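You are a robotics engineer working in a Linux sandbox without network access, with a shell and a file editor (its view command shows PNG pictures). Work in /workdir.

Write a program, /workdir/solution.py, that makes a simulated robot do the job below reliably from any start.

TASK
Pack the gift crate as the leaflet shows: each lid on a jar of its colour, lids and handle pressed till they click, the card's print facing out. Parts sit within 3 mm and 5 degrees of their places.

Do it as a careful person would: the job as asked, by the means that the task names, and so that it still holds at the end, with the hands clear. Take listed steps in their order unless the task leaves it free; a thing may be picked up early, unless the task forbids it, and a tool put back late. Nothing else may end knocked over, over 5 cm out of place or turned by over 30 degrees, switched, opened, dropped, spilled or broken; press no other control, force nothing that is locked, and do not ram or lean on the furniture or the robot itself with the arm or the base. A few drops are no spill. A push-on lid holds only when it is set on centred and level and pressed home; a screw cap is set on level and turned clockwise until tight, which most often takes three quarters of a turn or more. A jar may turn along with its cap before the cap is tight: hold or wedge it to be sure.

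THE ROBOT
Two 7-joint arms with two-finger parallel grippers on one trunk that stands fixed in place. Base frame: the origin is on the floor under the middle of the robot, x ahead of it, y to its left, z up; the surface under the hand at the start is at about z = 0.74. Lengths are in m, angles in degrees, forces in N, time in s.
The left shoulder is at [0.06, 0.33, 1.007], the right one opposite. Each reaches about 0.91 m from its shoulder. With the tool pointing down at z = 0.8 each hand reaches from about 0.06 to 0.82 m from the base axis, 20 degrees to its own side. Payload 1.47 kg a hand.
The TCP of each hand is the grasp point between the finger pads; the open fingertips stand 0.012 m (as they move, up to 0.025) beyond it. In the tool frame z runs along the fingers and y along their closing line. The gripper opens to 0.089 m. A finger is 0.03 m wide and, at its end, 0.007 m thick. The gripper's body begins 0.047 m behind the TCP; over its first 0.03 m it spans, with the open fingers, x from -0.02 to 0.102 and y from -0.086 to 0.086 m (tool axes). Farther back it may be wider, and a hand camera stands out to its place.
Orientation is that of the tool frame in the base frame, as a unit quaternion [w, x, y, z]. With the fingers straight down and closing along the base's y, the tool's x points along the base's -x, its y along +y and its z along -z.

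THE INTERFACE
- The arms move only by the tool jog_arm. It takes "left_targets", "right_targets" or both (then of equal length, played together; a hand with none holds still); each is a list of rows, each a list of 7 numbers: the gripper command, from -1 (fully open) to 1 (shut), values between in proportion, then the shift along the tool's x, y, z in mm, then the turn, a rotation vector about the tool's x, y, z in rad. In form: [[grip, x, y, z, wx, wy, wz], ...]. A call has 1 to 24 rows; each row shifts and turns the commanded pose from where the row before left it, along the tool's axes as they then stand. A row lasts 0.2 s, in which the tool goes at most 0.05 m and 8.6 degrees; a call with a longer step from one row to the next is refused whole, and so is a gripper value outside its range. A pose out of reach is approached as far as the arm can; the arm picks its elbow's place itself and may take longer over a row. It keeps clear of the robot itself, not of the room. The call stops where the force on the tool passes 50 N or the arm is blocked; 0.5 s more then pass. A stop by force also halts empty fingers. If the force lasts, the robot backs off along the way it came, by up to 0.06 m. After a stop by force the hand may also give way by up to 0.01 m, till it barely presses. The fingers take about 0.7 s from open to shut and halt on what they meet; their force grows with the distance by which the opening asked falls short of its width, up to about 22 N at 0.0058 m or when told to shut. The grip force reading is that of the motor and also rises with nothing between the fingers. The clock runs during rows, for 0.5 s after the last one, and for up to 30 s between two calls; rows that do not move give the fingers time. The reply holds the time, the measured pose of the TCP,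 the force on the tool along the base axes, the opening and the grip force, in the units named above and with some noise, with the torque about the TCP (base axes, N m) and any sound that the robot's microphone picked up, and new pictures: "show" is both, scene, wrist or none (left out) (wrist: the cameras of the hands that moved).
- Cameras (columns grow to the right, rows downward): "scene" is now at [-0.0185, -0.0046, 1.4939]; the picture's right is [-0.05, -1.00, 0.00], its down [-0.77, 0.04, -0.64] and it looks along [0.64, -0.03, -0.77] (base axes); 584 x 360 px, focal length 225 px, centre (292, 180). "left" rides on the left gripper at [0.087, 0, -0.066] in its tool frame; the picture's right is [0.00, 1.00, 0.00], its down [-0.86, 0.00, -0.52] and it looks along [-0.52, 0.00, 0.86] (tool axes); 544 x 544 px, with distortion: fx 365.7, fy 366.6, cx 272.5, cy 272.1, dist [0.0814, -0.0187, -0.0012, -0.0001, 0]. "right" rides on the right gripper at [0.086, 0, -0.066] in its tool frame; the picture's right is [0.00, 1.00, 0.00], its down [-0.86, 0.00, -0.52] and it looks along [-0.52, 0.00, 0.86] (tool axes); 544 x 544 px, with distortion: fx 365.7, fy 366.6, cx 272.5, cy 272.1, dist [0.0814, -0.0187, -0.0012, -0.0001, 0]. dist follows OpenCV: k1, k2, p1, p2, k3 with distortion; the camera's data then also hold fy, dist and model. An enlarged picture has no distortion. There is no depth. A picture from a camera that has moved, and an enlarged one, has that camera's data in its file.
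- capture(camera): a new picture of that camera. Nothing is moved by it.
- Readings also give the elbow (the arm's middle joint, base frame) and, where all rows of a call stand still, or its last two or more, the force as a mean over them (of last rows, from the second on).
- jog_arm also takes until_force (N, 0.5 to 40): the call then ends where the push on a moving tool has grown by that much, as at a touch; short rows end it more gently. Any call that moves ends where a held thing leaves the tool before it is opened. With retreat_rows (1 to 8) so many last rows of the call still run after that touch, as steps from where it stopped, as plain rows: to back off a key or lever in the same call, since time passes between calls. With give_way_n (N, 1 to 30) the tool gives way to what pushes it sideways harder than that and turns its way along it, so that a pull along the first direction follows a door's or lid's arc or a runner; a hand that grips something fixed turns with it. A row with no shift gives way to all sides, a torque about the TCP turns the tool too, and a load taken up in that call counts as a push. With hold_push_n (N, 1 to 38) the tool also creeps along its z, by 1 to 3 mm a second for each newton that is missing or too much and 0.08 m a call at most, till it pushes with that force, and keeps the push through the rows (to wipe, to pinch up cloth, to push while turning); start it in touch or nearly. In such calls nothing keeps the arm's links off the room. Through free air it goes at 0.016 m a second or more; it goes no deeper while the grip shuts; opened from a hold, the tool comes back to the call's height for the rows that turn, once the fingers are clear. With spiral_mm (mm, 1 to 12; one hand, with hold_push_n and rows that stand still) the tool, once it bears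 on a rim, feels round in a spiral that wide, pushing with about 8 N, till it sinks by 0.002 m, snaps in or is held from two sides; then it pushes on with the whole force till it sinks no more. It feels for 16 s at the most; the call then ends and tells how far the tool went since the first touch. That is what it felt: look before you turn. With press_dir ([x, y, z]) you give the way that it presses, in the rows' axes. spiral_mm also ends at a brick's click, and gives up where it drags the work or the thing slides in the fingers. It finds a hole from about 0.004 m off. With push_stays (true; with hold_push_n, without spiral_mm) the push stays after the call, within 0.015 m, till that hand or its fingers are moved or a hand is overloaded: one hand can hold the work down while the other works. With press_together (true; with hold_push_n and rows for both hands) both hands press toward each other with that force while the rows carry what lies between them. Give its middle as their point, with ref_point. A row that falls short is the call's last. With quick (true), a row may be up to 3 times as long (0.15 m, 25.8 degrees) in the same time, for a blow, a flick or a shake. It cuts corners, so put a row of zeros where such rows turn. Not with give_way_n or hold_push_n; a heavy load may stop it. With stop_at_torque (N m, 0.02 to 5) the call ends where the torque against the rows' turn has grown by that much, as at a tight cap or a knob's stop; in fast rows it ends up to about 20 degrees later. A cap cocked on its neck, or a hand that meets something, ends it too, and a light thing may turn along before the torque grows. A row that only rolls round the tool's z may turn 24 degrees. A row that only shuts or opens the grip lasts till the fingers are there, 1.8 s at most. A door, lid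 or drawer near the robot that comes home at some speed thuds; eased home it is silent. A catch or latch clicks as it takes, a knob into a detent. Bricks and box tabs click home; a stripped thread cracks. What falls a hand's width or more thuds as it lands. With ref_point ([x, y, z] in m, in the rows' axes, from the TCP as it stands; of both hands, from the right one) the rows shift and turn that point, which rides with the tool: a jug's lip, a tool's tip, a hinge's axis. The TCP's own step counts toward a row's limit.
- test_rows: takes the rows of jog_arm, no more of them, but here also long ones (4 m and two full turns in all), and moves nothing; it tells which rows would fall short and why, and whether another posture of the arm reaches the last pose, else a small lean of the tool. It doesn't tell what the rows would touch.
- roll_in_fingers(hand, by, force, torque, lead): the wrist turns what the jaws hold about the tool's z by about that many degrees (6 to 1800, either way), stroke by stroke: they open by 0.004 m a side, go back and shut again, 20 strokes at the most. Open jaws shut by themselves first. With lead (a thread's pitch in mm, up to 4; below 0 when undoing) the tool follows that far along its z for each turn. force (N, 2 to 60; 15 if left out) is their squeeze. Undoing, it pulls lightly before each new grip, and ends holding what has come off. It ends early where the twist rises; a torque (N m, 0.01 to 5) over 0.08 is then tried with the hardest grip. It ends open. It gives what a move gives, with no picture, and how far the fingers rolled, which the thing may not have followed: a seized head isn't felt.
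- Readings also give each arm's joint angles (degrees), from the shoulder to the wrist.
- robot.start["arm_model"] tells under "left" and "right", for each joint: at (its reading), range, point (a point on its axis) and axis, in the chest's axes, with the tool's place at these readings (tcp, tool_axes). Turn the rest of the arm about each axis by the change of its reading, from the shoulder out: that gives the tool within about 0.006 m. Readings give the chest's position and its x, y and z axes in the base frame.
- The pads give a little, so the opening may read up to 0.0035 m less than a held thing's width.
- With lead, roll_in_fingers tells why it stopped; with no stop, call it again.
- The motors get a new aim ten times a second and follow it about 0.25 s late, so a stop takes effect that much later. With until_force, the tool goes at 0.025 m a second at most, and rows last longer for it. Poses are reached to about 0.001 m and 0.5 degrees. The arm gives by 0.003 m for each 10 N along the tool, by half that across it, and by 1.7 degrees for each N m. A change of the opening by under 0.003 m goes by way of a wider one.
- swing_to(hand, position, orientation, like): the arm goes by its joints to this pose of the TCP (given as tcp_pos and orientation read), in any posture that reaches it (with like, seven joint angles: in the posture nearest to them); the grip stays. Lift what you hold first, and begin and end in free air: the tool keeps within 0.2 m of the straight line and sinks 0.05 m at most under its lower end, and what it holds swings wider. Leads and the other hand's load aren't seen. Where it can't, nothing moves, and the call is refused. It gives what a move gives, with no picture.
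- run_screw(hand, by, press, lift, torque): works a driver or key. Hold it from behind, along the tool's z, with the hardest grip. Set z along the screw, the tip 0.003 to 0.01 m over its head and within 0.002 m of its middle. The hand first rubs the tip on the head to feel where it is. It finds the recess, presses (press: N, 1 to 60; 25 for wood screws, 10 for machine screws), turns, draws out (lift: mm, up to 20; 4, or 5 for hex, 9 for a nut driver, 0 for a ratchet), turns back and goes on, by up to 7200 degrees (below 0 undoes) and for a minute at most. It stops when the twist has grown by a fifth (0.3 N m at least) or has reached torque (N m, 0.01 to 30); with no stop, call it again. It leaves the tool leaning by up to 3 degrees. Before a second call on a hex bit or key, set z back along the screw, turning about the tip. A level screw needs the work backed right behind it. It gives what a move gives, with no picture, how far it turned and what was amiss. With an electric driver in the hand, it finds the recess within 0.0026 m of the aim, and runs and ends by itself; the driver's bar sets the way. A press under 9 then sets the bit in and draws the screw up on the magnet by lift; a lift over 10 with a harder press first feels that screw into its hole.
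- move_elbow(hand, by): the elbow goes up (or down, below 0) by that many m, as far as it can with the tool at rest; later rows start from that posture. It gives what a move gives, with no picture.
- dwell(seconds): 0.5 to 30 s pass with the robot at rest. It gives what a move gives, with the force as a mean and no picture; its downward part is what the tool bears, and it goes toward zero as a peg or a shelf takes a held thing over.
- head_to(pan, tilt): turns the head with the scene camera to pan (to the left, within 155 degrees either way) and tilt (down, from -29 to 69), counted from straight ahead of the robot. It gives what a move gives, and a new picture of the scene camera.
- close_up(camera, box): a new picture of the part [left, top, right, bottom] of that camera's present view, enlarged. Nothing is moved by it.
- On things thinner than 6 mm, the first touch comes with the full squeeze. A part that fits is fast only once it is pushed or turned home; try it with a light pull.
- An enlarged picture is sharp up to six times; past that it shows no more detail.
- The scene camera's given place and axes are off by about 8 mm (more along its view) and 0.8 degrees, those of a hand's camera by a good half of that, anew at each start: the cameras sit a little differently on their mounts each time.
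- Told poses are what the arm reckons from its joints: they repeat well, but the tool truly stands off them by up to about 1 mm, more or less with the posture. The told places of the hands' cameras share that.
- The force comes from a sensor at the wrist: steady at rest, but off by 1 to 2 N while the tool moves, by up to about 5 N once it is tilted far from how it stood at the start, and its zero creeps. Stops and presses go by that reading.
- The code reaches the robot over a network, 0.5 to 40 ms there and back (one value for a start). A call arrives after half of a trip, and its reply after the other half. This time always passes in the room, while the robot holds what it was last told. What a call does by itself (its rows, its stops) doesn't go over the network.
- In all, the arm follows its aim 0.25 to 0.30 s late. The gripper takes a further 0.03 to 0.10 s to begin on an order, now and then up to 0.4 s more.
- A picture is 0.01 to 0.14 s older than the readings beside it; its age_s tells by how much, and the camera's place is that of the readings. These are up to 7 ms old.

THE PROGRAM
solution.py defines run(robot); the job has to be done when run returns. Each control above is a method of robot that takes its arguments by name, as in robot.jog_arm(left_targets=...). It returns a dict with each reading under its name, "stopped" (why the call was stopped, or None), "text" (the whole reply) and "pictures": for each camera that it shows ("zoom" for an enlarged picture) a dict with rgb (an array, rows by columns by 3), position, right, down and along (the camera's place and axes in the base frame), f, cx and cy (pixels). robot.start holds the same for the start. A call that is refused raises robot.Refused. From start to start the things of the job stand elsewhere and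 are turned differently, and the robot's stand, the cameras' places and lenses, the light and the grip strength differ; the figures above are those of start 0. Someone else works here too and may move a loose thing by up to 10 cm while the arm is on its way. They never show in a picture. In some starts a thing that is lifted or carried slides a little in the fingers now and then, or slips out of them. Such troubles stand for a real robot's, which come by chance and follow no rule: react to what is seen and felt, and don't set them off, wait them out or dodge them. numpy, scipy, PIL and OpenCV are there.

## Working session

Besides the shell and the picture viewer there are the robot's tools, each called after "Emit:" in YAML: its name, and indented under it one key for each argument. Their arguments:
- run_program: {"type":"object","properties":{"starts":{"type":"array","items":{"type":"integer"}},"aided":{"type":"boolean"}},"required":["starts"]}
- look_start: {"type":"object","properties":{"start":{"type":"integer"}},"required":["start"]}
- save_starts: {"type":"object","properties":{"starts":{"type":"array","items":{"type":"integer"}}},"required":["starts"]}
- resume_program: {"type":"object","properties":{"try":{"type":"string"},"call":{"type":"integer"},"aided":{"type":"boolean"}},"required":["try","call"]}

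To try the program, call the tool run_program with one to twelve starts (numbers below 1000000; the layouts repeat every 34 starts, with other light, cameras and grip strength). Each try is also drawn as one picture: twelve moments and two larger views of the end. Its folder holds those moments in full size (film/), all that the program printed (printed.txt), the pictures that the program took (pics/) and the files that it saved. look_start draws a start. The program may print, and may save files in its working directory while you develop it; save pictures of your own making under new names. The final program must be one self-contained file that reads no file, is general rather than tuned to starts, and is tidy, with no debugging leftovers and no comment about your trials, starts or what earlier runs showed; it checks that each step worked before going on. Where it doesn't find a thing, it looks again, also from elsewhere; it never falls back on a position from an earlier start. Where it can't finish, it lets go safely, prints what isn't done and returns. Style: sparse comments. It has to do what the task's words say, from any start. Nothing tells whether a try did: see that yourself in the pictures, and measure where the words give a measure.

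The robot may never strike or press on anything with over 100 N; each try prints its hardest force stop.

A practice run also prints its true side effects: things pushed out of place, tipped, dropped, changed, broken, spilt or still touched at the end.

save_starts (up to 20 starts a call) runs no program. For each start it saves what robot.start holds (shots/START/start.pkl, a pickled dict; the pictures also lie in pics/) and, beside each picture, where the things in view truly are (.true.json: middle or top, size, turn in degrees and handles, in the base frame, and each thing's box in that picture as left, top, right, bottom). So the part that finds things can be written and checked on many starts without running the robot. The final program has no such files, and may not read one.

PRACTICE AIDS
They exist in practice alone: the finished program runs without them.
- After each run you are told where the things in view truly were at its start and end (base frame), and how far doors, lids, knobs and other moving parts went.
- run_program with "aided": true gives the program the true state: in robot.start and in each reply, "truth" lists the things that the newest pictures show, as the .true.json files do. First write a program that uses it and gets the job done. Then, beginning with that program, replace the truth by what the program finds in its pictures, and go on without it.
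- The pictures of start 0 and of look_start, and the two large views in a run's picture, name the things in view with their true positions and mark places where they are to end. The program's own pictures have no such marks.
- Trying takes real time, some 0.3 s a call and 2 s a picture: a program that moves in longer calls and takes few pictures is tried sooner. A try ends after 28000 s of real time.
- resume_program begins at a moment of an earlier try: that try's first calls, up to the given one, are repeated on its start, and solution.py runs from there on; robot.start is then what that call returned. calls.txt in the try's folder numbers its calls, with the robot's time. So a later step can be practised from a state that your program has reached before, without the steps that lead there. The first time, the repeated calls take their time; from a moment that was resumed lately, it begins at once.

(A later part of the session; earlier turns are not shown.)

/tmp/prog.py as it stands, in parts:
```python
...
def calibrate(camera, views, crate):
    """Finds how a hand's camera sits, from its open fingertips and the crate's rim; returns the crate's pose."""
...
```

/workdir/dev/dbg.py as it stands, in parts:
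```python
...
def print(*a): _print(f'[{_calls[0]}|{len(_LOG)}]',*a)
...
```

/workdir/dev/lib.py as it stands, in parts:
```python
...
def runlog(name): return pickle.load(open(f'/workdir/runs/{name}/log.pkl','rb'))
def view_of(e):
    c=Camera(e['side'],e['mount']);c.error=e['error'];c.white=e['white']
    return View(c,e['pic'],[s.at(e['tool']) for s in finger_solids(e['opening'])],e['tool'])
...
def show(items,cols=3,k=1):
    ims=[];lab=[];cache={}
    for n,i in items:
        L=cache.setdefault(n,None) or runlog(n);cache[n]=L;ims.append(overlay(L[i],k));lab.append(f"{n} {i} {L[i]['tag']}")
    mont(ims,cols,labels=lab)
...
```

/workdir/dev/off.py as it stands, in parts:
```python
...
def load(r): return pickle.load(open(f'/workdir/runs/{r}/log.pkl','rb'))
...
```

Emit:
run_program:
  starts: [19,86,68,103,72,112,113,80,116,84]
  aided: true

```text
start 19: the program ran to its end; ended at 1127 s after 711 calls; force stops 0; side effects: none; picture: runs/029_start19/film.png
truly, at the start (base frame, m): gift crate middle [0.647, -0.093, 0.764], turned -88.0 degrees; long divider middle [0.778, 0.17, 0.766], turned -90.0 degrees; short divider middle [0.704, 0.17, 0.766], turned 0.0 degrees; short divider middle [0.741, 0.17, 0.766], turned 0.0 degrees; chilli jar middle [0.66, 0.105, 0.786], turned -87.0 degrees; chilli jar middle [0.42, 0.116, 0.782], turned -151.0 degrees; celery jar middle [0.562, 0.25, 0.786], turned -90.0 degrees; celery jar middle [0.359, 0.231, 0.782], turned -90.0 degrees; cheese jar middle [0.556, 0.169, 0.786], turned -82.0 degrees; cheese jar middle [0.519, -0.046, 0.782], turned 154.0 degrees; gift card middle [0.786, -0.343, 0.774], turned -88.0 degrees; red lid middle [0.373, -0.338, 0.746], turned 9.0 degrees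; red lid middle [0.773, -0.099, 0.746], turned -100.0 degrees; green lid middle [0.648, -0.333, 0.75], turned -31.0 degrees; green lid middle [0.709, -0.418, 0.75], turned 1.0 degrees; yellow lid middle [0.502, -0.135, 0.746], turned -151.0 degrees
truly, at the end (base frame, m): gift crate middle [0.649, -0.095, 0.764], turned -87.0 degrees; long divider middle [0.654, -0.095, 0.767], turned -87.0 degrees; short divider middle [0.656, -0.127, 0.767], turned 93.0 degrees; short divider middle [0.652, -0.063, 0.767], turned 93.0 degrees; chilli jar middle [0.62, -0.032, 0.789], turned -98.0 degrees; chilli jar middle [0.682, -0.029, 0.789], turned -156.0 degrees; celery jar middle [0.622, -0.096, 0.789], turned -65.0 degrees; celery jar middle [0.685, -0.094, 0.789], turned -131.0 degrees; cheese jar middle [0.625, -0.159, 0.789], turned -140.0 degrees; cheese jar middle [0.688, -0.157, 0.789], turned 134.0 degrees; gift card middle [0.582, -0.097, 0.78], turned -87.0 degrees; red lid middle [0.682, -0.029, 0.829], turned 27.0 degrees; red lid middle [0.62, -0.032, 0.829], turned -90.0 degrees; green lid middle [0.685, -0.094, 0.829], turned -103.0 degrees; green lid middle [0.622, -0.096, 0.829], turned -131.0 degrees; yellow lid middle [0.625, -0.159, 0.829], turned -156.0 degrees
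[239|24] load jar 0.83 [ 3.1  0.  -2.9] 0.8
[393|40] inspect [0.5 0.1] [0.1 0.1] [0.8 0.6] [ 1.8 -0.5] [-0.3  0.6] [-0.1 -0.2]
[710|73] The crate is packed.
[711|73] FINAL 16 worst 2.8 ['chilli jar [-0.  3. -0.] tilt 0', 'red lid [-0.  3. -0.] tilt 0']
[711|73] calls 711 cpu 93

start 86: the program ran to its end; ended at 1212 s after 747 calls; force stops 0; side effects: none; picture: runs/029_start86/film.png
truly, at the start (base frame, m): gift crate middle [0.672, -0.121, 0.764], turned -98.0 degrees; long divider middle [0.789, 0.164, 0.766], turned -92.0 degrees; short divider middle [0.715, 0.167, 0.766], turned -2.0 degrees; short divider middle [0.752, 0.166, 0.766], turned -2.0 degrees; chilli jar middle [0.659, 0.127, 0.786], turned -131.0 degrees; chilli jar middle [0.449, 0.007, 0.782], turned -150.0 degrees; celery jar middle [0.576, 0.253, 0.786], turned -92.0 degrees; celery jar middle [0.391, 0.21, 0.782], turned -3.0 degrees; cheese jar middle [0.658, 0.25, 0.786], turned 28.0 degrees; cheese jar middle [0.576, 0.123, 0.786], turned 83.0 degrees; gift card middle [0.782, -0.354, 0.774], turned -90.0 degrees; red lid middle [0.378, -0.319, 0.746], turned -164.0 degrees; red lid middle [0.839, -0.412, 0.746], turned 174.0 degrees; green lid middle [0.572, -0.407, 0.75], turned -20.0 degrees; green lid middle [0.686, -0.413, 0.75], turned 176.0 degrees; yellow lid middle [0.7, -0.575, 0.746], turned 164.0 degrees
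truly, at the end (base frame, m): gift crate middle [0.671, -0.122, 0.764], turned -97.0 degrees; long divider middle [0.675, -0.123, 0.767], turned -97.0 degrees; short divider middle [0.679, -0.091, 0.767], turned 83.0 degrees; short divider middle [0.671, -0.154, 0.767], turned 83.0 degrees; chilli jar middle [0.651, -0.055, 0.789], turned -145.0 degrees; chilli jar middle [0.715, -0.063, 0.789], turned 165.0 degrees; celery jar middle [0.644, -0.119, 0.789], turned -85.0 degrees; celery jar middle [0.709, -0.127, 0.789], turned -47.0 degrees; cheese jar middle [0.636, -0.183, 0.789], turned 27.0 degrees; cheese jar middle [0.7, -0.189, 0.789], turned 89.0 degrees; gift card middle [0.605, -0.113, 0.78], turned -97.0 degrees; red lid middle [0.715, -0.063, 0.829], turned -155.0 degrees; red lid middle [0.651, -0.055, 0.829], turned -140.0 degrees; green lid middle [0.644, -0.119, 0.829], turned -36.0 degrees; green lid middle [0.709, -0.127, 0.829], turned -154.0 degrees; yellow lid middle [0.7, -0.189, 0.829], turned 171.0 degrees
[212|25] moved yellow jar [579.3 182.5]
[340|35] load jar 0.93 [-0.9 -0.2  2.7] 3.1
[746|75] The crate is packed.
[747|75] FINAL 16 worst 2.8 ['celery jar [ 0.  3. -0.] tilt 0', 'green lid [ 0.  3. -0.] tilt 0']
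[747|75] calls 747 cpu 93

start 68: the program ran to its end; ended at 1190 s after 736 calls; force stops 0; side effects: none; picture: runs/029_start68/film.png
truly, at the start (base frame, m): gift crate middle [0.59, -0.06, 0.764], turned -90.0 degrees; long divider middle [0.728, 0.22, 0.766], turned -90.0 degrees; short divider middle [0.654, 0.22, 0.766], turned 0.0 degrees; short divider middle [0.691, 0.22, 0.766], turned 0.0 degrees; chilli jar middle [0.862, 0.22, 0.782], turned -77.0 degrees; chilli jar middle [0.428, -0.105, 0.782], turned -154.0 degrees; celery jar middle [0.512, 0.3, 0.786], turned -90.0 degrees; celery jar middle [0.73, 0.012, 0.782], turned -93.0 degrees; cheese jar middle [0.411, 0.309, 0.782], turned 124.0 degrees; cheese jar middle [0.41, 0.135, 0.782], turned 51.0 degrees; gift card middle [0.748, -0.31, 0.774], turned -91.0 degrees; red lid middle [0.388, -0.231, 0.746], turned 69.0 degrees; red lid middle [0.686, -0.286, 0.75], turned 84.0 degrees; green lid middle [0.652, -0.358, 0.75], turned -102.0 degrees; green lid middle [0.708, -0.061, 0.746], turned 94.0 degrees; yellow lid middle [0.425, 0.029, 0.746], turned 11.0 degrees
truly, at the end (base frame, m): gift crate middle [0.592, -0.06, 0.764], turned -90.0 degrees; long divider middle [0.596, -0.06, 0.767], turned -90.0 degrees; short divider middle [0.595, -0.093, 0.767], turned 90.0 degrees; short divider middle [0.596, -0.029, 0.767], turned -90.0 degrees; chilli jar middle [0.564, 0.004, 0.789], turned -115.0 degrees; chilli jar middle [0.628, 0.003, 0.789], turned -161.0 degrees; celery jar middle [0.629, -0.06, 0.789], turned -106.0 degrees; celery jar middle [0.565, -0.061, 0.789], turned -108.0 degrees; cheese jar middle [0.564, -0.125, 0.789], turned 124.0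 degrees; cheese jar middle [0.628, -0.124, 0.789], turned 13.0 degrees; gift card middle [0.524, -0.059, 0.78], turned -90.0 degrees; red lid middle [0.628, 0.003, 0.829], turned 84.0 degrees; red lid middle [0.564, 0.004, 0.829], turned 106.0 degrees; green lid middle [0.629, -0.06, 0.829], turned -140.0 degrees; green lid middle [0.565, -0.061, 0.829], turned 117.0 degrees; yellow lid middle [0.628, -0.124, 0.829], turned -43.0 degrees
[735|78] The crate is packed.
[736|78] FINAL 16 worst 1.8 []
[736|78] calls 736 cpu 105

start 103: the program ran to its end; ended at 1251 s after 793 calls; force stops 0; side effects: none; picture: runs/029_start103/film.png
truly, at the start (base frame, m): gift crate middle [0.646, -0.176, 0.764], turned -91.0 degrees; long divider middle [0.788, 0.134, 0.766], turned -89.0 degrees; short divider middle [0.714, 0.132, 0.766], turned 1.0 degrees; short divider middle [0.751, 0.133, 0.766], turned 1.0 degrees; chilli jar middle [0.457, -0.03, 0.782], turned -58.0 degrees; chilli jar middle [0.47, -0.11, 0.782], turned -92.0 degrees; celery jar middle [0.435, 0.133, 0.782], turned -132.0 degrees; celery jar middle [0.77, -0.184, 0.782], turned 78.0 degrees; cheese jar middle [0.462, 0.245, 0.782], turned 151.0 degrees; cheese jar middle [0.61, 0.186, 0.786], turned 90.0 degrees; gift card middle [0.782, -0.404, 0.774], turned -90.0 degrees; red lid middle [0.396, -0.357, 0.746], turned 74.0 degrees; red lid middle [0.774, -0.284, 0.746], turned 127.0 degrees; green lid middle [0.601, -0.599, 0.746], turned -71.0 degrees; green lid middle [0.837, -0.452, 0.746], turned 32.0 degrees; yellow lid middle [0.461, -0.243, 0.746], turned -17.0 degrees
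truly, at the end (base frame, m): gift crate middle [0.648, -0.178, 0.764], turned -91.0 degrees; long divider middle [0.652, -0.178, 0.767], turned -90.0 degrees; short divider middle [0.651, -0.21, 0.767], turned 89.0 degrees; short divider middle [0.652, -0.146, 0.767], turned 89.0 degrees; chilli jar middle [0.621, -0.113, 0.789], turned -82.0 degrees; chilli jar middle [0.684, -0.114, 0.789], turned -123.0 degrees; celery jar middle [0.684, -0.178, 0.789], turned -169.0 degrees; celery jar middle [0.62, -0.178, 0.789], turned 25.0 degrees; cheese jar middle [0.684, -0.243, 0.789], turned 112.0 degrees; cheese jar middle [0.619, -0.242, 0.789], turned 23.0 degrees; gift card middle [0.58, -0.176, 0.78], turned -91.0 degrees; red lid middle [0.684, -0.114, 0.829], turned 96.0 degrees; red lid middle [0.621, -0.113, 0.829], turned 156.0 degrees; green lid middle [0.684, -0.178, 0.829], turned -34.0 degrees; green lid middle [0.62, -0.178, 0.829], turned 77.0 degrees; yellow lid middle [0.684, -0.243, 0.829], turned -41.0 degrees
[416|45] inspect [-0.   0.2] [0.5 0. ] [ 0.4 -0. ] [-0.9  0.4] [-0.  -0.3] [-3.8  0.1]
[416|45] straighten yellow jar
[662|70] inspect [-0.9  1.1] [ 0.2 -0.3] [0.6 0.3] [-1.6 -0.4] [-0.2  0.2] [0.2 0.6]
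[662|70] straighten green lid
[792|83] The crate is packed.
[793|83] FINAL 16 worst 1.6 []
[793|83] calls 793 cpu 99

start 72: the program ran to its end; ended at 1316 s after 817 calls; force stops 0; side effects: none; picture: runs/029_start72/film.png
truly, at the start (base frame, m): gift crate middle [0.572, 0.054, 0.764], turned -88.0 degrees; long divider middle [0.74, 0.322, 0.766], turned -91.0 degrees; short divider middle [0.666, 0.324, 0.766], turned -1.0 degrees; short divider middle [0.703, 0.323, 0.766], turned -1.0 degrees; chilli jar middle [0.603, 0.366, 0.786], turned -31.0 degrees; chilli jar middle [0.447, -0.058, 0.782], turned -91.0 degrees; celery jar middle [0.409, 0.338, 0.782], turned 128.0 degrees; celery jar middle [0.613, 0.237, 0.786], turned -84.0 degrees; cheese jar middle [0.52, 0.286, 0.786], turned 21.0 degrees; cheese jar middle [0.417, 0.102, 0.782], turned 38.0 degrees; gift card middle [0.732, -0.204, 0.774], turned -90.0 degrees; red lid middle [0.651, -0.416, 0.746], turned 118.0 degrees; red lid middle [0.889, -0.218, 0.746], turned 59.0 degrees; green lid middle [0.712, 0.138, 0.746], turned -58.0 degrees; green lid middle [0.716, 0.002, 0.746], turned -144.0 degrees; yellow lid middle [0.391, -0.139, 0.746], turned -148.0 degrees
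truly, at the end (base frame, m): gift crate middle [0.574, 0.052, 0.764], turned -88.0 degrees; long divider middle [0.578, 0.053, 0.767], turned -88.0 degrees; short divider middle [0.58, 0.021, 0.767], turned 93.0 degrees; short divider middle [0.577, 0.085, 0.767], turned -88.0 degrees; chilli jar middle [0.545, 0.116, 0.789], turned -67.0 degrees; chilli jar middle [0.608, 0.118, 0.789], turned -96.0 degrees; celery jar middle [0.547, 0.051, 0.789], turned 132.0 degrees; celery jar middle [0.611, 0.054, 0.789], turned -150.0 degrees; cheese jar middle [0.613, -0.011, 0.789], turned -7.0 degrees; cheese jar middle [0.549, -0.013, 0.789], turned 56.0 degrees; gift card middle [0.507, 0.05, 0.78], turned -88.0 degrees; red lid middle [0.608, 0.118, 0.829], turned 135.0 degrees; red lid middle [0.545, 0.116, 0.829], turned 91.0 degrees; green lid middle [0.611, 0.054, 0.829], turned -49.0 degrees; green lid middle [0.547, 0.051, 0.829], turned -134.0 degrees; yellow lid middle [0.613, -0.011, 0.829], turned 178.0 degrees
[333|33] confirm green jar 0.05 [1.3 7. ]
[333|33] Trying again: the green jar is not where it was.
[350|37] hunt green jar 0.76 [415.4 420.2 782.5] 1.6
[498|51] load lid 0.89 [-0.1  0.   1.6] 3.1
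[505|52] miss green lid 8.7 True
[511|53] load lid 0.87 [ 0.6 -0.   0.1] 3.7
[625|63] packed red jar 0.0
[652|64] put_down handle
[816|81] The crate is packed.
[817|81] FINAL 16 worst 2.0 []
[817|81] calls 817 cpu 152

start 112: the program did not end by itself; ended at 55 s after 31 calls; force stops 0; side effects: none; picture: runs/029_start112/film.png
truly, at the start (base frame, m): gift crate middle [0.614, 0.067, 0.764], turned -1.0 degrees; long divider middle [0.724, 0.319, 0.766], turned -92.0 degrees; short divider middle [0.65, 0.321, 0.766], turned -2.0 degrees; short divider middle [0.687, 0.32, 0.766], turned -2.0 degrees; chilli jar middle [0.59, 0.368, 0.786], turned 91.0 degrees; chilli jar middle [0.395, 0.25, 0.782], turned 96.0 degrees; celery jar middle [0.51, 0.405, 0.786], turned -92.0 degrees; celery jar middle [0.571, 0.284, 0.786], turned 153.0 degrees; cheese jar middle [0.9, 0.301, 0.782], turned 72.0 degrees; cheese jar middle [0.446, 0.085, 0.782], turned -118.0 degrees; gift card middle [0.732, -0.204, 0.774], turned -90.0 degrees; red lid middle [0.409, -0.186, 0.746], turned -104.0 degrees; red lid middle [0.674, -0.162, 0.75], turned -90.0 degrees; green lid middle [0.554, -0.169, 0.75], turned -15.0 degrees; green lid middle [0.674, -0.246, 0.75], turned -90.0 degrees; yellow lid middle [0.399, -0.085, 0.746], turned 2.0 degrees
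truly, at the end (base frame, m): gift crate middle [0.614, 0.067, 0.764], turned -1.0 degrees; long divider middle [0.724, 0.319, 0.766], turned -92.0 degrees; short divider middle [0.65, 0.321, 0.766], turned -2.0 degrees; short divider middle [0.687, 0.32, 0.766], turned -2.0 degrees; chilli jar middle [0.59, 0.368, 0.786], turned 91.0 degrees; chilli jar middle [0.395, 0.25, 0.782], turned 96.0 degrees; celery jar middle [0.51, 0.405, 0.786], turned -92.0 degrees; celery jar middle [0.571, 0.284, 0.786], turned 153.0 degrees; cheese jar middle [0.9, 0.301, 0.782], turned 72.0 degrees; cheese jar middle [0.446, 0.085, 0.782], turned -118.0 degrees; gift card middle [0.732, -0.204, 0.774], turned -90.0 degrees; red lid middle [0.409, -0.186, 0.746], turned -104.0 degrees; red lid middle [0.674, -0.162, 0.75], turned -90.0 degrees; green lid middle [0.554, -0.169, 0.75], turned -15.0 degrees; green lid middle [0.674, -0.246, 0.75], turned -90.0 degrees; yellow lid middle [0.399, -0.085, 0.746], turned 2.0 degrees

start 113: the program ran to its end; ended at 1439 s after 765 calls; force stops 0; side effects: none; picture: runs/029_start113/film.png
truly, at the start (base frame, m): gift crate middle [0.59, -0.06, 0.764], turned -90.0 degrees; long divider middle [0.728, 0.22, 0.766], turned -90.0 degrees; short divider middle [0.654, 0.22, 0.766], turned 0.0 degrees; short divider middle [0.691, 0.22, 0.766], turned 0.0 degrees; chilli jar middle [0.605, 0.136, 0.786], turned 26.0 degrees; chilli jar middle [0.793, 0.286, 0.782], turned 39.0 degrees; celery jar middle [0.355, 0.198, 0.782], turned -130.0 degrees; celery jar middle [0.367, 0.082, 0.782], turned -160.0 degrees; cheese jar middle [0.589, 0.314, 0.786], turned 157.0 degrees; cheese jar middle [0.543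, 0.225, 0.786], turned 22.0 degrees; gift card middle [0.732, -0.304, 0.774], turned -90.0 degrees; red lid middle [0.514, -0.346, 0.75], turned -90.0 degrees; red lid middle [0.456, 0.001, 0.746], turned 114.0 degrees; green lid middle [0.396, -0.428, 0.746], turned -83.0 degrees; green lid middle [0.664, -0.315, 0.75], turned 6.0 degrees; yellow lid middle [0.714, -0.102, 0.746], turned -172.0 degrees
truly, at the end (base frame, m): gift crate middle [0.592, -0.061, 0.764], turned -90.0 degrees; long divider middle [0.596, -0.061, 0.767], turned -89.0 degrees; short divider middle [0.596, -0.093, 0.767], turned 90.0 degrees; short divider middle [0.595, -0.029, 0.767], turned -90.0 degrees; chilli jar middle [0.627, 0.003, 0.789], turned -11.0 degrees; chilli jar middle [0.564, 0.003, 0.789], turned 1.0 degrees; celery jar middle [0.564, -0.062, 0.789], turned -129.0 degrees; celery jar middle [0.629, -0.06, 0.789], turned 170.0 degrees; cheese jar middle [0.63, -0.126, 0.789], turned 90.0 degrees; cheese jar middle [0.565, -0.126, 0.789], turned 60.0 degrees; gift card middle [0.732, -0.304, 0.774], turned -90.0 degrees; red lid middle [0.514, -0.346, 0.75], turned -90.0 degrees; red lid middle [0.627, 0.003, 0.829], turned 114.0 degrees; green lid middle [0.396, -0.428, 0.746], turned -83.0 degrees; green lid middle [0.629, -0.06, 0.829], turned 36.0 degrees; yellow lid middle [0.63, -0.126, 0.829], turned -163.0 degrees
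[545|53] confirm green lid 0.17 [6.3 8.1]
[545|53] Trying again: the green lid is not where it was.
[559|56] hunt green lid 0.82 [ 397.  -428.8  746. ] 0.19
[569|57] confirm green lid 0.24 [3.8 8.9]
[569|57] Trying again: the green lid is not where it was.
[583|60] hunt green lid 0.85 [ 397.  -428.8  746.3] 0.71
[593|61] confirm green lid 0.23 [3.5 8.3]
[593|61] Trying again: the green lid is not where it was.
[607|64] hunt green lid 0.86 [ 397.  -428.8  746. ] 0.86
[617|65] confirm green lid 0.22 [2.7 9.2]
[617|65] Trying again: the green lid is not where it was.
[631|68] hunt green lid 0.87 [ 396.9 -428.9  745.7] 1.1
[641|69] confirm green lid 0.22 [3.6 9.3]
[641|69] Trying again: the green lid is not where it was.
[655|72] hunt green lid 0.79 [ 397.  -428.9  746.1] 0.79
[665|73] confirm green lid 0.28 [3.1 9.2]
[665|73] Trying again: the green lid is not where it was.
[679|76] hunt green lid 0.81 [ 397.3 -428.9  746.5] 2.0
[689|77] confirm green lid 0.25 [2.7 9.1]
[689|77] Trying again: the green lid is not where it was.
[703|80] hunt green lid 0.86 [ 396.9 -428.9  746. ] 2.3
[713|81] confirm green lid 0.2 [3.4 9. ]
[713|81] Trying again: the green lid is not where it was.
[727|84] hunt green lid 0.88 [ 397.1 -428.7  746. ] 1.1
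[737|85] confirm green lid 0.22 [3.1 9. ]
[737|85] Trying again: the green lid is not where it was.
[751|88] hunt green lid 0.82 [ 397.1 -428.8  746. ] 0.58
[761|89] confirm green lid 0.28 [ 4.  10.1]
[761|89] Trying again: the green lid is not where it was.
[761|89] Stopped: too many tries.
[764|89] Not packed: red lid, green lid, handle, card.
[765|89] FINAL 16 worst 411.9 5 out
[765|89] calls 765 cpu 380

start 80: the program ran to its end; ended at 1322 s after 769 calls; force stops 0; side effects: none; picture: runs/029_start80/film.png
truly, at the start (base frame, m): gift crate middle [0.67, -0.114, 0.764], turned 165.0 degrees; long divider middle [0.785, 0.191, 0.766], turned -89.0 degrees; short divider middle [0.711, 0.19, 0.766], turned 1.0 degrees; short divider middle [0.748, 0.191, 0.766], turned 1.0 degrees; chilli jar middle [0.398, 0.078, 0.782], turned -74.0 degrees; chilli jar middle [0.447, -0.112, 0.782], turned 85.0 degrees; celery jar middle [0.568, 0.266, 0.786], turned -89.0 degrees; celery jar middle [0.621, 0.113, 0.786], turned 64.0 degrees; cheese jar middle [0.433, 0.286, 0.782], turned -104.0 degrees; cheese jar middle [0.647, 0.212, 0.786], turned 25.0 degrees; gift card middle [0.782, -0.354, 0.774], turned -90.0 degrees; red lid middle [0.573, -0.404, 0.75], turned -128.0 degrees; red lid middle [0.724, -0.312, 0.75], turned -90.0 degrees; green lid middle [0.644, -0.312, 0.75], turned -90.0 degrees; green lid middle [0.683, -0.548, 0.746], turned 158.0 degrees; yellow lid middle [0.416, -0.025, 0.746], turned -95.0 degrees
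truly, at the end (base frame, m): gift crate middle [0.668, -0.114, 0.764], turned 165.0 degrees; long divider middle [0.667, -0.118, 0.767], turned -15.0 degrees; short divider middle [0.698, -0.126, 0.767], turned 165.0 degrees; short divider middle [0.636, -0.11, 0.767], turned -15.0 degrees; chilli jar middle [0.738, -0.104, 0.789], turned -37.0 degrees; chilli jar middle [0.721, -0.164, 0.789], turned 70.0 degrees; celery jar middle [0.676, -0.088, 0.789], turned -96.0 degrees; celery jar middle [0.659, -0.149, 0.789], turned 41.0 degrees; cheese jar middle [0.615, -0.071, 0.789], turned -156.0 degrees; cheese jar middle [0.597, -0.133, 0.789], turned 25.0 degrees; gift card middle [0.687, -0.05, 0.78], turned 165.0 degrees; red lid middle [0.738, -0.104, 0.829], turned 30.0 degrees; red lid middle [0.721, -0.164, 0.829], turned -90.0 degrees; green lid middle [0.659, -0.149, 0.829], turned -127.0 degrees; green lid middle [0.676, -0.088, 0.829], turned 180.0 degrees; yellow lid middle [0.597, -0.133, 0.829], turned -125.0 degrees
[161|18] hand_over short divider
[632|63] inspect [ 0.5 -0.1] [ 0.2 -1.4] [1.7 0.8] [-0. -0.] [-1.3  0.8] [-0.5  0.3]
[632|63] straighten green lid
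[768|76] The crate is packed.
[769|76] FINAL 16 worst 1.9 []
[769|76] calls 769 cpu 192

start 116: the program ran to its end; ended at 1326 s after 805 calls; force stops 0; side effects: none; picture: runs/029_start116/film.png
truly, at the start (base frame, m): gift crate middle [0.7, -0.155, 0.764], turned -1.0 degrees; long divider middle [0.778, 0.17, 0.766], turned -90.0 degrees; short divider middle [0.704, 0.17, 0.766], turned 0.0 degrees; short divider middle [0.741, 0.17, 0.766], turned 0.0 degrees; chilli jar middle [0.645, 0.077, 0.786], turned 16.0 degrees; chilli jar middle [0.659, -0.022, 0.782], turned 41.0 degrees; celery jar middle [0.895, 0.197, 0.782], turned 0.0 degrees; celery jar middle [0.455, 0.005, 0.782], turned -164.0 degrees; cheese jar middle [0.468, 0.18, 0.782], turned -171.0 degrees; cheese jar middle [0.585, 0.211, 0.786], turned 115.0 degrees; gift card middle [0.787, -0.354, 0.774], turned -91.0 degrees; red lid middle [0.401, -0.357, 0.746], turned 110.0 degrees; red lid middle [0.673, -0.303, 0.75], turned -46.0 degrees; green lid middle [0.515, -0.194, 0.746], turned 116.0 degrees; green lid middle [0.565, -0.307, 0.75], turned 32.0 degrees; yellow lid middle [0.831, -0.435, 0.746], turned -94.0 degrees
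truly, at the end (base frame, m): gift crate middle [0.702, -0.156, 0.764], turned -1.0 degrees; long divider middle [0.702, -0.152, 0.767], turned -1.0 degrees; short divider middle [0.67, -0.152, 0.767], turned 0.0 degrees; short divider middle [0.734, -0.153, 0.767], turned -1.0 degrees; chilli jar middle [0.639, -0.119, 0.789], turned 8.0 degrees; chilli jar middle [0.639, -0.183, 0.789], turned -13.0 degrees; celery jar middle [0.704, -0.121, 0.789], turned -37.0 degrees; celery jar middle [0.703, -0.185, 0.789], turned 158.0 degrees; cheese jar middle [0.768, -0.185, 0.789], turned 98.0 degrees; cheese jar middle [0.767, -0.121, 0.789], turned 121.0 degrees; gift card middle [0.702, -0.224, 0.78], turned 0.0 degrees; red lid middle [0.639, -0.183, 0.829], turned 124.0 degrees; red lid middle [0.639, -0.119, 0.829], turned -9.0 degrees; green lid middle [0.703, -0.185, 0.829], turned 85.0 degrees; green lid middle [0.704, -0.121, 0.829], turned 52.0 degrees; yellow lid middle [0.767, -0.121, 0.829], turned -50.0 degrees
[109|14] hand_over short divider
[111|14] Trying again: it found no way there; nothing moved.
[113|14]     jog_arm t=256.9 stopped in row 11 (left hand): the arm was blocked (forearm on something outside); the commanded pose is now t 
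[114|14]   missing [] [('short divider', [0.322, 0.602, 0.994], 11)]
[114|14] hand_over short divider
[115|14] Trying again: it found no way there; nothing moved.
[117|14]     jog_arm t=264.4 stopped in row 11 (left hand): the arm was blocked (forearm on something outside); the commanded pose is now t 
[118|14]   missing [] [('short divider', [0.316, 0.626, 0.994], 11)]
[118|14] hand_over short divider
[159|17] press short divider 4.7 0.9 7 
[429|41] inspect [0.  0.7] [-0.5  0.8] [ 0.4 -0.5] [ 0.2 -0.3] [1.6 0.8] [0.8 0.6]
[541|53] packed red jar 0.53
[614|57] put_down handle
[673|64] inspect [0.6 0.9] [0.3 0.6] [ 0.6 -1. ] [ 0.9 -0.5] [ 1.5 -0.2] [1.7 0.9]
[673|64] straighten yellow lid
[802|78] The crate is packed.
[803|78] FINAL 16 worst 2.6 ['cheese jar [ 2.  1. -0.] tilt 0']
[803|78] calls 803 cpu 165

start 84: the program did not end by itself; ended at 54 s after 31 calls; force stops 0; side effects: none; picture: runs/029_start84/film.png
truly, at the start (base frame, m): gift crate middle [0.636, 0.002, 0.764], turned -91.0 degrees; long divider middle [0.767, 0.304, 0.766], turned -91.0 degrees; short divider middle [0.693, 0.305, 0.766], turned -1.0 degrees; short divider middle [0.73, 0.305, 0.766], turned -1.0 degrees; chilli jar middle [0.454, 0.04, 0.782], turned 92.0 degrees; chilli jar middle [0.908, 0.265, 0.782], turned -132.0 degrees; celery jar middle [0.552, 0.387, 0.786], turned -91.0 degrees; celery jar middle [0.771, 0.0, 0.782], turned 49.0 degrees; cheese jar middle [0.571, 0.305, 0.786], turned -53.0 degrees; cheese jar middle [0.611, 0.221, 0.786], turned 69.0 degrees; gift card middle [0.782, -0.254, 0.774], turned -90.0 degrees; red lid middle [0.639, -0.471, 0.746], turned 96.0 degrees; red lid middle [0.584, -0.22, 0.75], turned -13.0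 degrees; green lid middle [0.463, -0.161, 0.746], turned -82.0 degrees; green lid middle [0.899, -0.29, 0.746], turned -28.0 degrees; yellow lid middle [0.409, -0.304, 0.746], turned -164.0 degrees
truly, at the end (base frame, m): gift crate middle [0.636, 0.002, 0.764], turned -91.0 degrees; long divider middle [0.767, 0.304, 0.766], turned -91.0 degrees; short divider middle [0.693, 0.305, 0.766], turned -1.0 degrees; short divider middle [0.73, 0.305, 0.766], turned -1.0 degrees; chilli jar middle [0.454, 0.04, 0.782], turned 92.0 degrees; chilli jar middle [0.908, 0.265, 0.782], turned -132.0 degrees; celery jar middle [0.552, 0.387, 0.786], turned -91.0 degrees; celery jar middle [0.771, 0.0, 0.782], turned 49.0 degrees; cheese jar middle [0.571, 0.305, 0.786], turned -53.0 degrees; cheese jar middle [0.611, 0.221, 0.786], turned 69.0 degrees; gift card middle [0.782, -0.254, 0.774], turned -90.0 degrees; red lid middle [0.639, -0.471, 0.746], turned 96.0 degrees; red lid middle [0.584, -0.22, 0.75], turned -13.0 degrees; green lid middle [0.463, -0.161, 0.746], turned -82.0 degrees; green lid middle [0.899, -0.29, 0.746], turned -28.0 degrees; yellow lid middle [0.409, -0.304, 0.746], turned -164.0 degrees
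```

```bash
cd /workdir/runs; ls 029_start112 029_start84; tail -5 029_start112/calls.txt | cut -c1-200; cat 029_start112/printed.txt | tail; free -m; grep inspect 029_start19/notes.txt 029_start86/notes.txt 029_start116/notes.txt; sed -n 28,36p 029_start68/calls.txt | cut -c1-150; dmesg 2>/dev/null | tail -5
```

```text
029_start112:
calls.txt
film
film.png
pics
printed.txt
solution.py

029_start84:
calls.txt
film
film.png
pics
printed.txt
solution.py
27 50.9 s dwell
28 50.9 s capture
29 54.3 s jog_arm
30 55.3 s dwell
31 55.3 s capture
               total        used        free      shared  buff/cache   available
Mem:            3984         328        3402          13         488        3656
Swap:              0           0           0
029_start19/notes.txt:[393|40] inspect [0.5 0.1] [0.1 0.1] [0.8 0.6] [ 1.8 -0.5] [-0.3  0.6] [-0.1 -0.2]
029_start19/notes.txt:[614|64] inspect [0.3 0.8] [-0.4 -0.5] [-0.3  0.9] [ 1.1 -0.8] [-1.   1.1] [ 0.1 -0.2]
029_start19/notes.txt:[707|73] inspect [0.2 1. ] [-0.5 -0.5] [-0.4  0.9] [ 1.  -0.7] [-1.6  1. ] [-0.3 -0.2] [ 0.2 -0. ] [-1.4  0. ]
029_start86/notes.txt:[439|45] inspect [0.6 0.4] [-0.3 -0.5] [0.4 0.4] [-0.5  0.7] [-0.1  0.5] [-1.   0.3]
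029_start86/notes.txt:[654|66] inspect [ 0.4 -0.1] [ 0.2 -0.7] [0.4 0.8] [-0.2  1.2] [0.4 0.7] [-0.8  0.3]
029_start86/notes.txt:[743|75] inspect [ 0.3 -0.2] [ 0.2 -0.7] [0.4 0.7] [-0.1  1.4] [0.5 0.4] [-0.8  0.5] [0.1 0.3] [-1.3  0.1]
029_start116/notes.txt:[429|41] inspect [0.  0.7] [-0.5  0.8] [ 0.4 -0.5] [ 0.2 -0.3] [1.6 0.8] [0.8 0.6]
029_start116/notes.txt:[673|64] inspect [0.6 0.9] [0.3 0.6] [ 0.6 -1. ] [ 0.9 -0.5] [ 1.5 -0.2] [1.7 0.9]
029_start116/notes.txt:[701|68] inspect [0.7 0.8] [0.3 0.5] [ 0.4 -0.9] [ 0.8 -0.5] [ 1.3 -0.1] [ 0.2 -0.5]
029_start116/notes.txt:[799|78] inspect [0.6 1. ] [0.1 0.4] [ 0.6 -1. ] [ 0.6 -0.4] [ 1.5 -0.3] [ 0.1 -0.3] [-0.  -0.1] [0.6 0.1]
28 48.8 s capture
29 52.2 s jog_arm
30 53.2 s dwell
31 53.2 s capture
32 60.4 s jog_arm
33 61.5 s dwell
34 61.5 s capture
35 62.5 s jog_arm
36 66.3 s jog_arm
```

```bash
cd /workdir/dev; cat > t35.py <<'E'
from t24 import *
show([('029_start113',52),('029_start113',56),('029_start113',55)],3,1)
n='029_start116'
tr=pickle.load(open(f'/workdir/runs/{n}/trace.pkl','rb'))
for c,nm,k,r in tr:
    if 106<=c<=130 and 'left_tcp_pos' in r: print(c,nm,k.get('hand',''),len(k.get('left_targets',[])),np.array(r['left_tcp_pos']),r['left_joint angles'],r['left_elbow'],r['left_contact_force'],str(r.get('stopped'))[:60])
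E
python t35.py; sed -n 108,122p ../runs/029_start116/calls.txt | cut -c1-330
```

```text
106 jog_arm  1 [0.7428 0.2135 0.7943] [-13.8, 61.6, 37.6, 62.0, -25.1, 63.2, 107.1] [0.3371, 0.365, 1.1102] [0.2, -0.6, -0.1] None
107 jog_arm  1 [0.7427 0.214  0.7943] [-13.9, 61.6, 37.6, 62.0, -25.1, 63.2, 107.1] [0.3371, 0.365, 1.1102] [0.3, -0.4, -0.1] None
108 jog_arm  3 [0.7425 0.2139 0.8143] [-13.8, 60.0, 37.8, 61.5, -24.2, 65.1, 107.0] [0.334, 0.3641, 1.1179] [0.2, -0.4, -0.2] None
109 jog_arm  5 [0.743  0.2146 0.9084] [-12.1, 56.3, 40.3, 51.7, -23.2, 78.0, 106.7] [0.3271, 0.353, 1.136] [0.2, -0.6, 0.0] None
110 jog_arm  24 [0.4202 0.2204 1.05  ] [-85.7, 45.4, 125.8, 120.9, -35.5, 89.6, -29.9] [0.1172, 0.5131, 1.2352] [0.5, -0.3, -0.3] None
111 jog_arm  1 [0.4202 0.2199 1.0497] [-85.2, 45.0, 125.3, 120.4, -35.0, 89.9, -30.0] [0.1181, 0.5121, 1.2361] [0.3, -0.4, -0.2] None
112 jog_arm  1 [0.4203 0.22   1.0499] [-85.3, 45.1, 125.3, 120.4, -35.1, 89.9, -30.0] [0.1179, 0.5119, 1.2351] [0.2, -0.4, -0.4] None
113 jog_arm  11 [0.3449 0.5725 1.0291] [-127.5, 65.3, 123.7, 121.7, -50.0, 102.0, -45.8] [-0.06, 0.558, 1.1561] [0.3, 0.0, -0.2] stopped in row 11 (left hand): the arm was blocked (forearm 
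115 jog_arm  11 [0.4195 0.2195 1.0502] [-90.9, 40.5, 127.5, 121.3, -31.2, 86.6, -33.6] [0.099, 0.4969, 1.2508] [0.4, -0.6, 0.2] None
116 jog_arm  1 [0.42   0.2205 1.0504] [-90.9, 40.6, 127.4, 121.3, -31.3, 86.7, -33.8] [0.0991, 0.4971, 1.25] [0.4, -0.5, -0.1] None
117 jog_arm  11 [0.3396 0.5976 1.0295] [-128.2, 65.4, 122.3, 119.3, -51.6, 102.6, -47.2] [-0.0628, 0.5579, 1.154] [0.3, -0.6, 0.0] stopped in row 11 (left hand): the arm was blocked (forearm 
119 jog_arm  11 [0.4212 0.2198 1.0503] [-90.1, 41.2, 126.9, 121.1, -31.7, 86.9, -33.1] [0.1019, 0.4989, 1.248] [0.3, -0.5, -0.3] None
120 swing_to left 0 [0.4404 0.1688 1.0582] [17.4, -27.3, 1.5, 134.0, 10.7, 55.3, 102.3] [-0.0241, 0.3549, 1.2912] [0.5, -0.4, -0.3] None
121 jog_arm  7 [0.4399 0.0381 1.0186] [20.2, -14.5, 15.4, 129.9, 9.4, 44.1, 118.4] [0.032, 0.3251, 1.303] [0.4, -0.1, -0.4] None
122 jog_arm  1 [0.4399 0.038  1.0185] [20.2, -14.5, 15.4, 129.9, 9.4, 44.0, 118.4] [0.032, 0.3251, 1.303] [0.3, -0.4, -0.3] None
123 jog_arm  1 [0.4407 0.038  1.0185] [20.0, -13.9, 15.6, 129.1, 8.8, 45.0, 118.8] [0.0349, 0.3238, 1.304] [0.2, -0.4, -0.5] None
124 jog_arm  1 [0.4407 0.038  1.0185] [20.0, -14.0, 15.6, 129.1, 8.8, 45.0, 118.8] [0.0349, 0.3238, 1.304] [0.3, -0.1, -0.5] None
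125 dwell  0 [0.4407 0.038  1.0186] [20.0, -14.0, 15.6, 129.1, 8.8, 45.0, 118.8] [0.0349, 0.3238, 1.304] [0.2, -0.3, -0.5] None
127 jog_arm  0 [0.4407 0.0379 1.0185] [20.0, -13.9, 15.6, 129.1, 8.8, 45.0, 118.8] [0.0349, 0.3238, 1.304] [0.3, -0.1, -0.3] None
128 swing_to right 0 [0.4411 0.0388 1.0186] [20.0, -14.0, 15.5, 129.2, 8.9, 45.0, 118.6] [0.0341, 0.3241, 1.304] [0.3, -0.2, -0.3] None
129 jog_arm  0 [0.4411 0.0387 1.0186] [20.0, -14.0, 15.5, 129.2, 8.9, 45.0, 118.6] [0.035, 0.324, 1.3039] [0.5, -0.4, -0.7] None
130 jog_arm  0 [0.4411 0.0388 1.0186] [20.0, -14.0, 15.5, 129.2, 8.9, 45.0, 118.6] [0.035, 0.324, 1.3039] [0.6, 0.0, -0.4] None
108 244.1 s jog_arm
109 245.8 s jog_arm
110 251.9 s jog_arm
111 252.6 s jog_arm
112 253.4 s jog_arm
113 256.9 s jog_arm
114 256.9 s close_up
115 260.8 s jog_arm
116 261.6 s jog_arm
117 264.4 s jog_arm
118 264.4 s close_up
119 268.3 s jog_arm
120 272.6 s swing_to
121 274.5 s jog_arm
122 275.2 s jog_arm
```

View /workdir/pics/m.png

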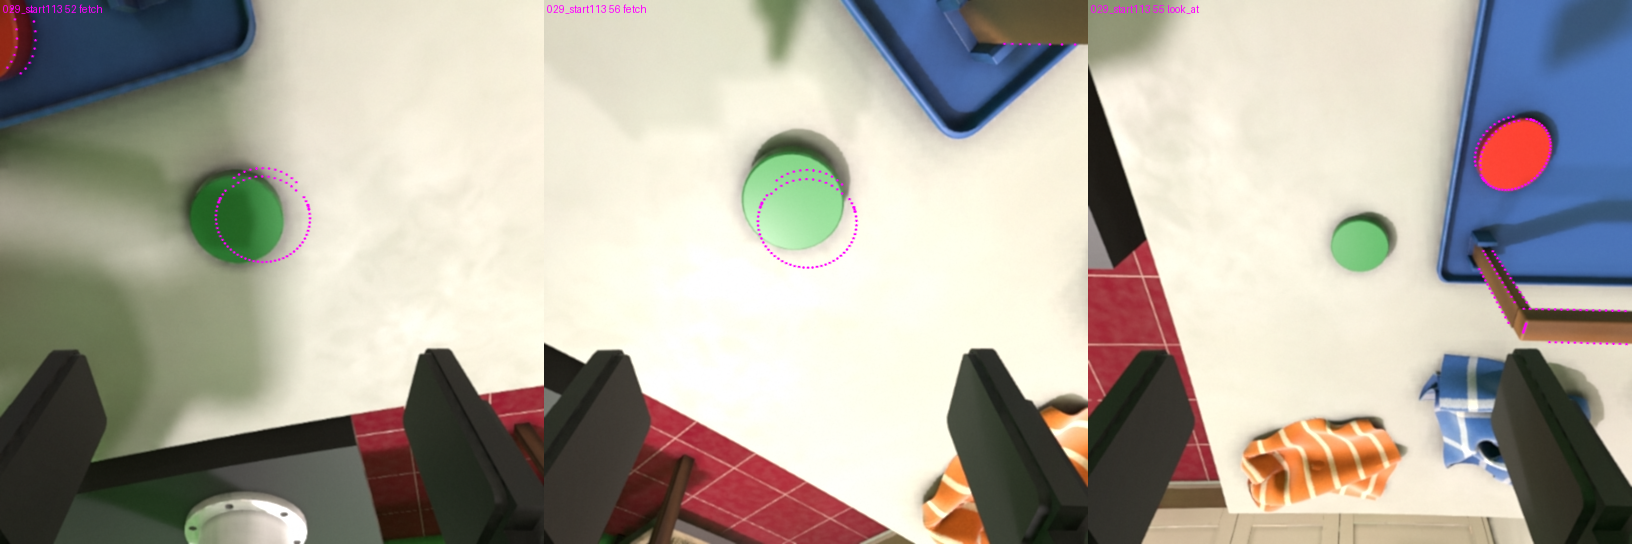

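```bash
cd /workdir/dev; cat > t39.py <<'E'
from lib import *
import resource
L=runlog('029_start68');print(resource.getrusage(0).ru_maxrss//1024,'MB before')
V=[view_of(e) for e in L[:4]];c=V[0].camera;c.error=np.zeros(6)
for v in V:v.camera=c
t=time.time();print(calibrate(c,V,L[0]['crate'])[:3,3],c.error,time.time()-t);print(resource.getrusage(0).ru_maxrss//1024,'MB after')
E
python t39.py
cat > t40.py <<'E'
import pickle,glob,numpy as np
from scipy.spatial.transform import Rotation
for d in sorted(glob.glob('/workdir/runs/02[1289]_*/trace.pkl')):
    tr=pickle.load(open(d,'rb'));s=d.split('/')[-2]
    for h,k in (('left',1),('right',-1)):
        E=np.array([r[h+'_elbow'] for c,n,a,r in tr if h+'_elbow' in r]);J=np.array([r[h+'_joint angles'] for c,n,a,r in tr if h+'_elbow' in r]);C=[c for c,n,a,r in tr if h+'_elbow' in r]
        i=(k*E[:,1]).argmax();s+=f' | {h} out {E[i].round(2)} @{C[i]} minz {E[:,2].min():.2f} j3max {np.abs(J[:,2]).max():.0f}'
    print(s,[(c,r['stopped'][:70]) for c,n,a,r in tr if 'blocked' in str(r.get('stopped'))][:1])
E
python t40.py
```

```text
154 MB before
[ 0.594  -0.0599  0.74  ] [-0.0023  0.0008  0.0002 -0.0009 -0.0008  0.0013] 3.3396265506744385
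814 MB after
021_start13 | left out [-0.02  0.37  1.29] @33 minz 1.12 j3max 56 | right out [-0.07 -0.52  1.19] @727 minz 1.07 j3max 121 []
021_start15 | left out [-0.06  0.55  1.16] @1501 minz 1.07 j3max 122 | right out [ 0.03 -0.41  1.29] @1 minz 1.05 j3max 56 []
021_start17 | left out [-0.03  0.4   1.28] @33 minz 1.08 j3max 55 | right out [ 0.06 -0.53  1.23] @543 minz 0.99 j3max 142 []
021_start36 | left out [-0.05  0.44  1.26] @329 minz 1.06 j3max 151 | right out [ 0.04 -0.51  1.25] @1 minz 1.08 j3max 56 []
021_start37 | left out [-0.02  0.37  1.29] @33 minz 1.13 j3max 55 | right out [ 0.07 -0.54  1.22] @408 minz 1.08 j3max 121 []
021_start39 | left out [-0.03  0.39  1.28] @33 minz 1.10 j3max 56 | right out [-0.06 -0.57  1.14] @595 minz 1.05 j3max 141 []
021_start40 | left out [-0.02  0.37  1.29] @33 minz 1.12 j3max 56 | right out [-0.07 -0.53  1.19] @676 minz 1.07 j3max 121 []
021_start41 | left out [-0.02  0.36  1.29] @33 minz 1.11 j3max 55 | right out [-0.06 -0.54  1.18] @386 minz 1.03 j3max 124 []
021_start42 | left out [0.05 0.63 1.  ] @718 minz 1.00 j3max 142 | right out [ 0.31 -0.43  1.14] @423 minz 1.12 j3max 56 []
021_start43 | left out [-0.06  0.48  1.23] @161 minz 1.14 j3max 122 | right out [-0.07 -0.48  1.23] @401 minz 1.12 j3max 121 []
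022_start70 | left out [0.33 0.34 1.13] @69 minz 1.08 j3max 35 | right out [ 0.07 -0.48  1.26] @1 minz 1.12 j3max 53 []
022_start71 | left out [-0.06  0.55  1.17] @618 minz 1.12 j3max 135 | right out [ 0.08 -0.46  1.27] @1 minz 1.11 j3max 68 []
022_start74 | left out [-0.07  0.49  1.23] @1126 minz 1.12 j3max 148 | right out [-0.07 -0.54  1.17] @659 minz 1.08 j3max 130 []
022_start75 | left out [0.3  0.34 1.19] @80 minz 1.11 j3max 46 | right out [ 0.05 -0.5   1.25] @1 minz 1.12 j3max 55 []
022_start76 | left out [-0.07  0.54  1.18] @559 minz 1.07 j3max 143 | right out [-0.06 -0.45  1.25] @581 minz 1.12 j3max 123 []
022_start81 | left out [-0.07  0.48  1.23] @186 minz 1.12 j3max 121 | right out [ 0.09 -0.43  1.29] @1 minz 1.12 j3max 60 []
028_start69 | left out [0.03 0.5  1.25] @486 minz 1.04 j3max 56 | right out [ 0.1  -0.52  1.23] @1 minz 1.08 j3max 57 []
028_start73 | left out [0.32 0.41 1.12] @209 minz 1.10 j3max 56 | right out [ 0.31 -0.43  1.13] @592 minz 1.09 j3max 56 []
028_start79 | left out [0.05 0.43 1.29] @273 minz 1.13 j3max 64 | right out [ 0.07 -0.47  1.27] @1 minz 1.14 j3max 56 []
028_start82 | left out [-0.03  0.38  1.29] @127 minz 1.05 j3max 56 | right out [ 0.04 -0.51  1.24] @1 minz 1.09 j3max 40 []
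029_start103 | left out [0.32 0.42 1.12] @117 minz 1.02 j3max 131 | right out [ 0.04 -0.51  1.24] @1 minz 1.06 j3max 58 []
029_start113 | left out [0.27 0.36 1.21] @97 minz 1.10 j3max 39 | right out [-0.07 -0.52  1.2 ] @547 minz 1.04 j3max 121 []
029_start116 | left out [-0.06  0.56  1.16] @113 minz 1.04 j3max 128 | right out [ 0.06 -0.49  1.26] @1 minz 1.08 j3max 56 [(113, 'stopped in row 11 (left hand): the arm was blocked (forearm on somethi')]
029_start19 | left out [0.31 0.36 1.17] @103 minz 1.05 j3max 57 | right out [ 0.12 -0.51  1.23] @1 minz 1.07 j3max 121 []
029_start68 | left out [0.28 0.36 1.2 ] @146 minz 1.08 j3max 55 | right out [ 0.13 -0.51  1.23] @1 minz 1.07 j3max 123 []
029_start72 | left out [-0.06  0.55  1.16] @815 minz 1.12 j3max 122 | right out [-0.07 -0.52  1.2 ] @803 minz 1.03 j3max 121 []
029_start80 | left out [-0.04  0.36  1.29] @177 minz 1.05 j3max 56 | right out [-0.07 -0.5   1.21] @767 minz 1.08 j3max 121 []
029_start86 | left out [-0.07  0.49  1.22] @208 minz 1.03 j3max 148 | right out [ 0.29 -0.49  1.1 ] @450 minz 1.07 j3max 122 []
```

View /workdir/runs/029_start116/film.png

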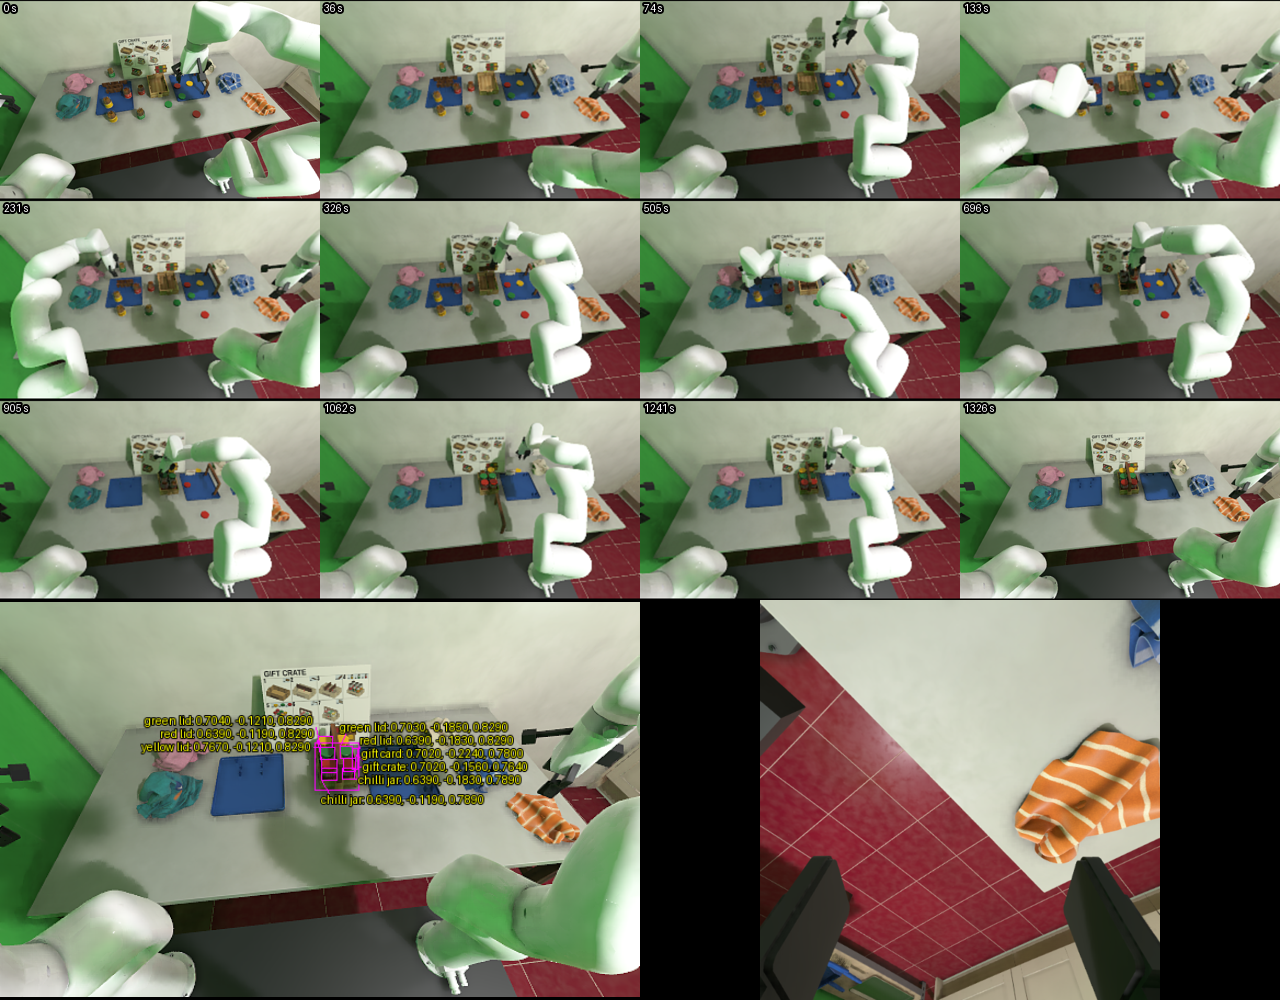

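```bash
cd /workdir; cat > solution.py <<'E'
import pickle
def run(robot):
    out=[]
    for pan,tilt in ((60,35),(100,35),(140,35),(90,65),(-90,35)):
        out.append(robot.head_to(pan=pan,tilt=tilt)["pictures"]["scene"])
    pickle.dump(out,open('heads.pkl','wb'))
E
```

```text
(no output)
```

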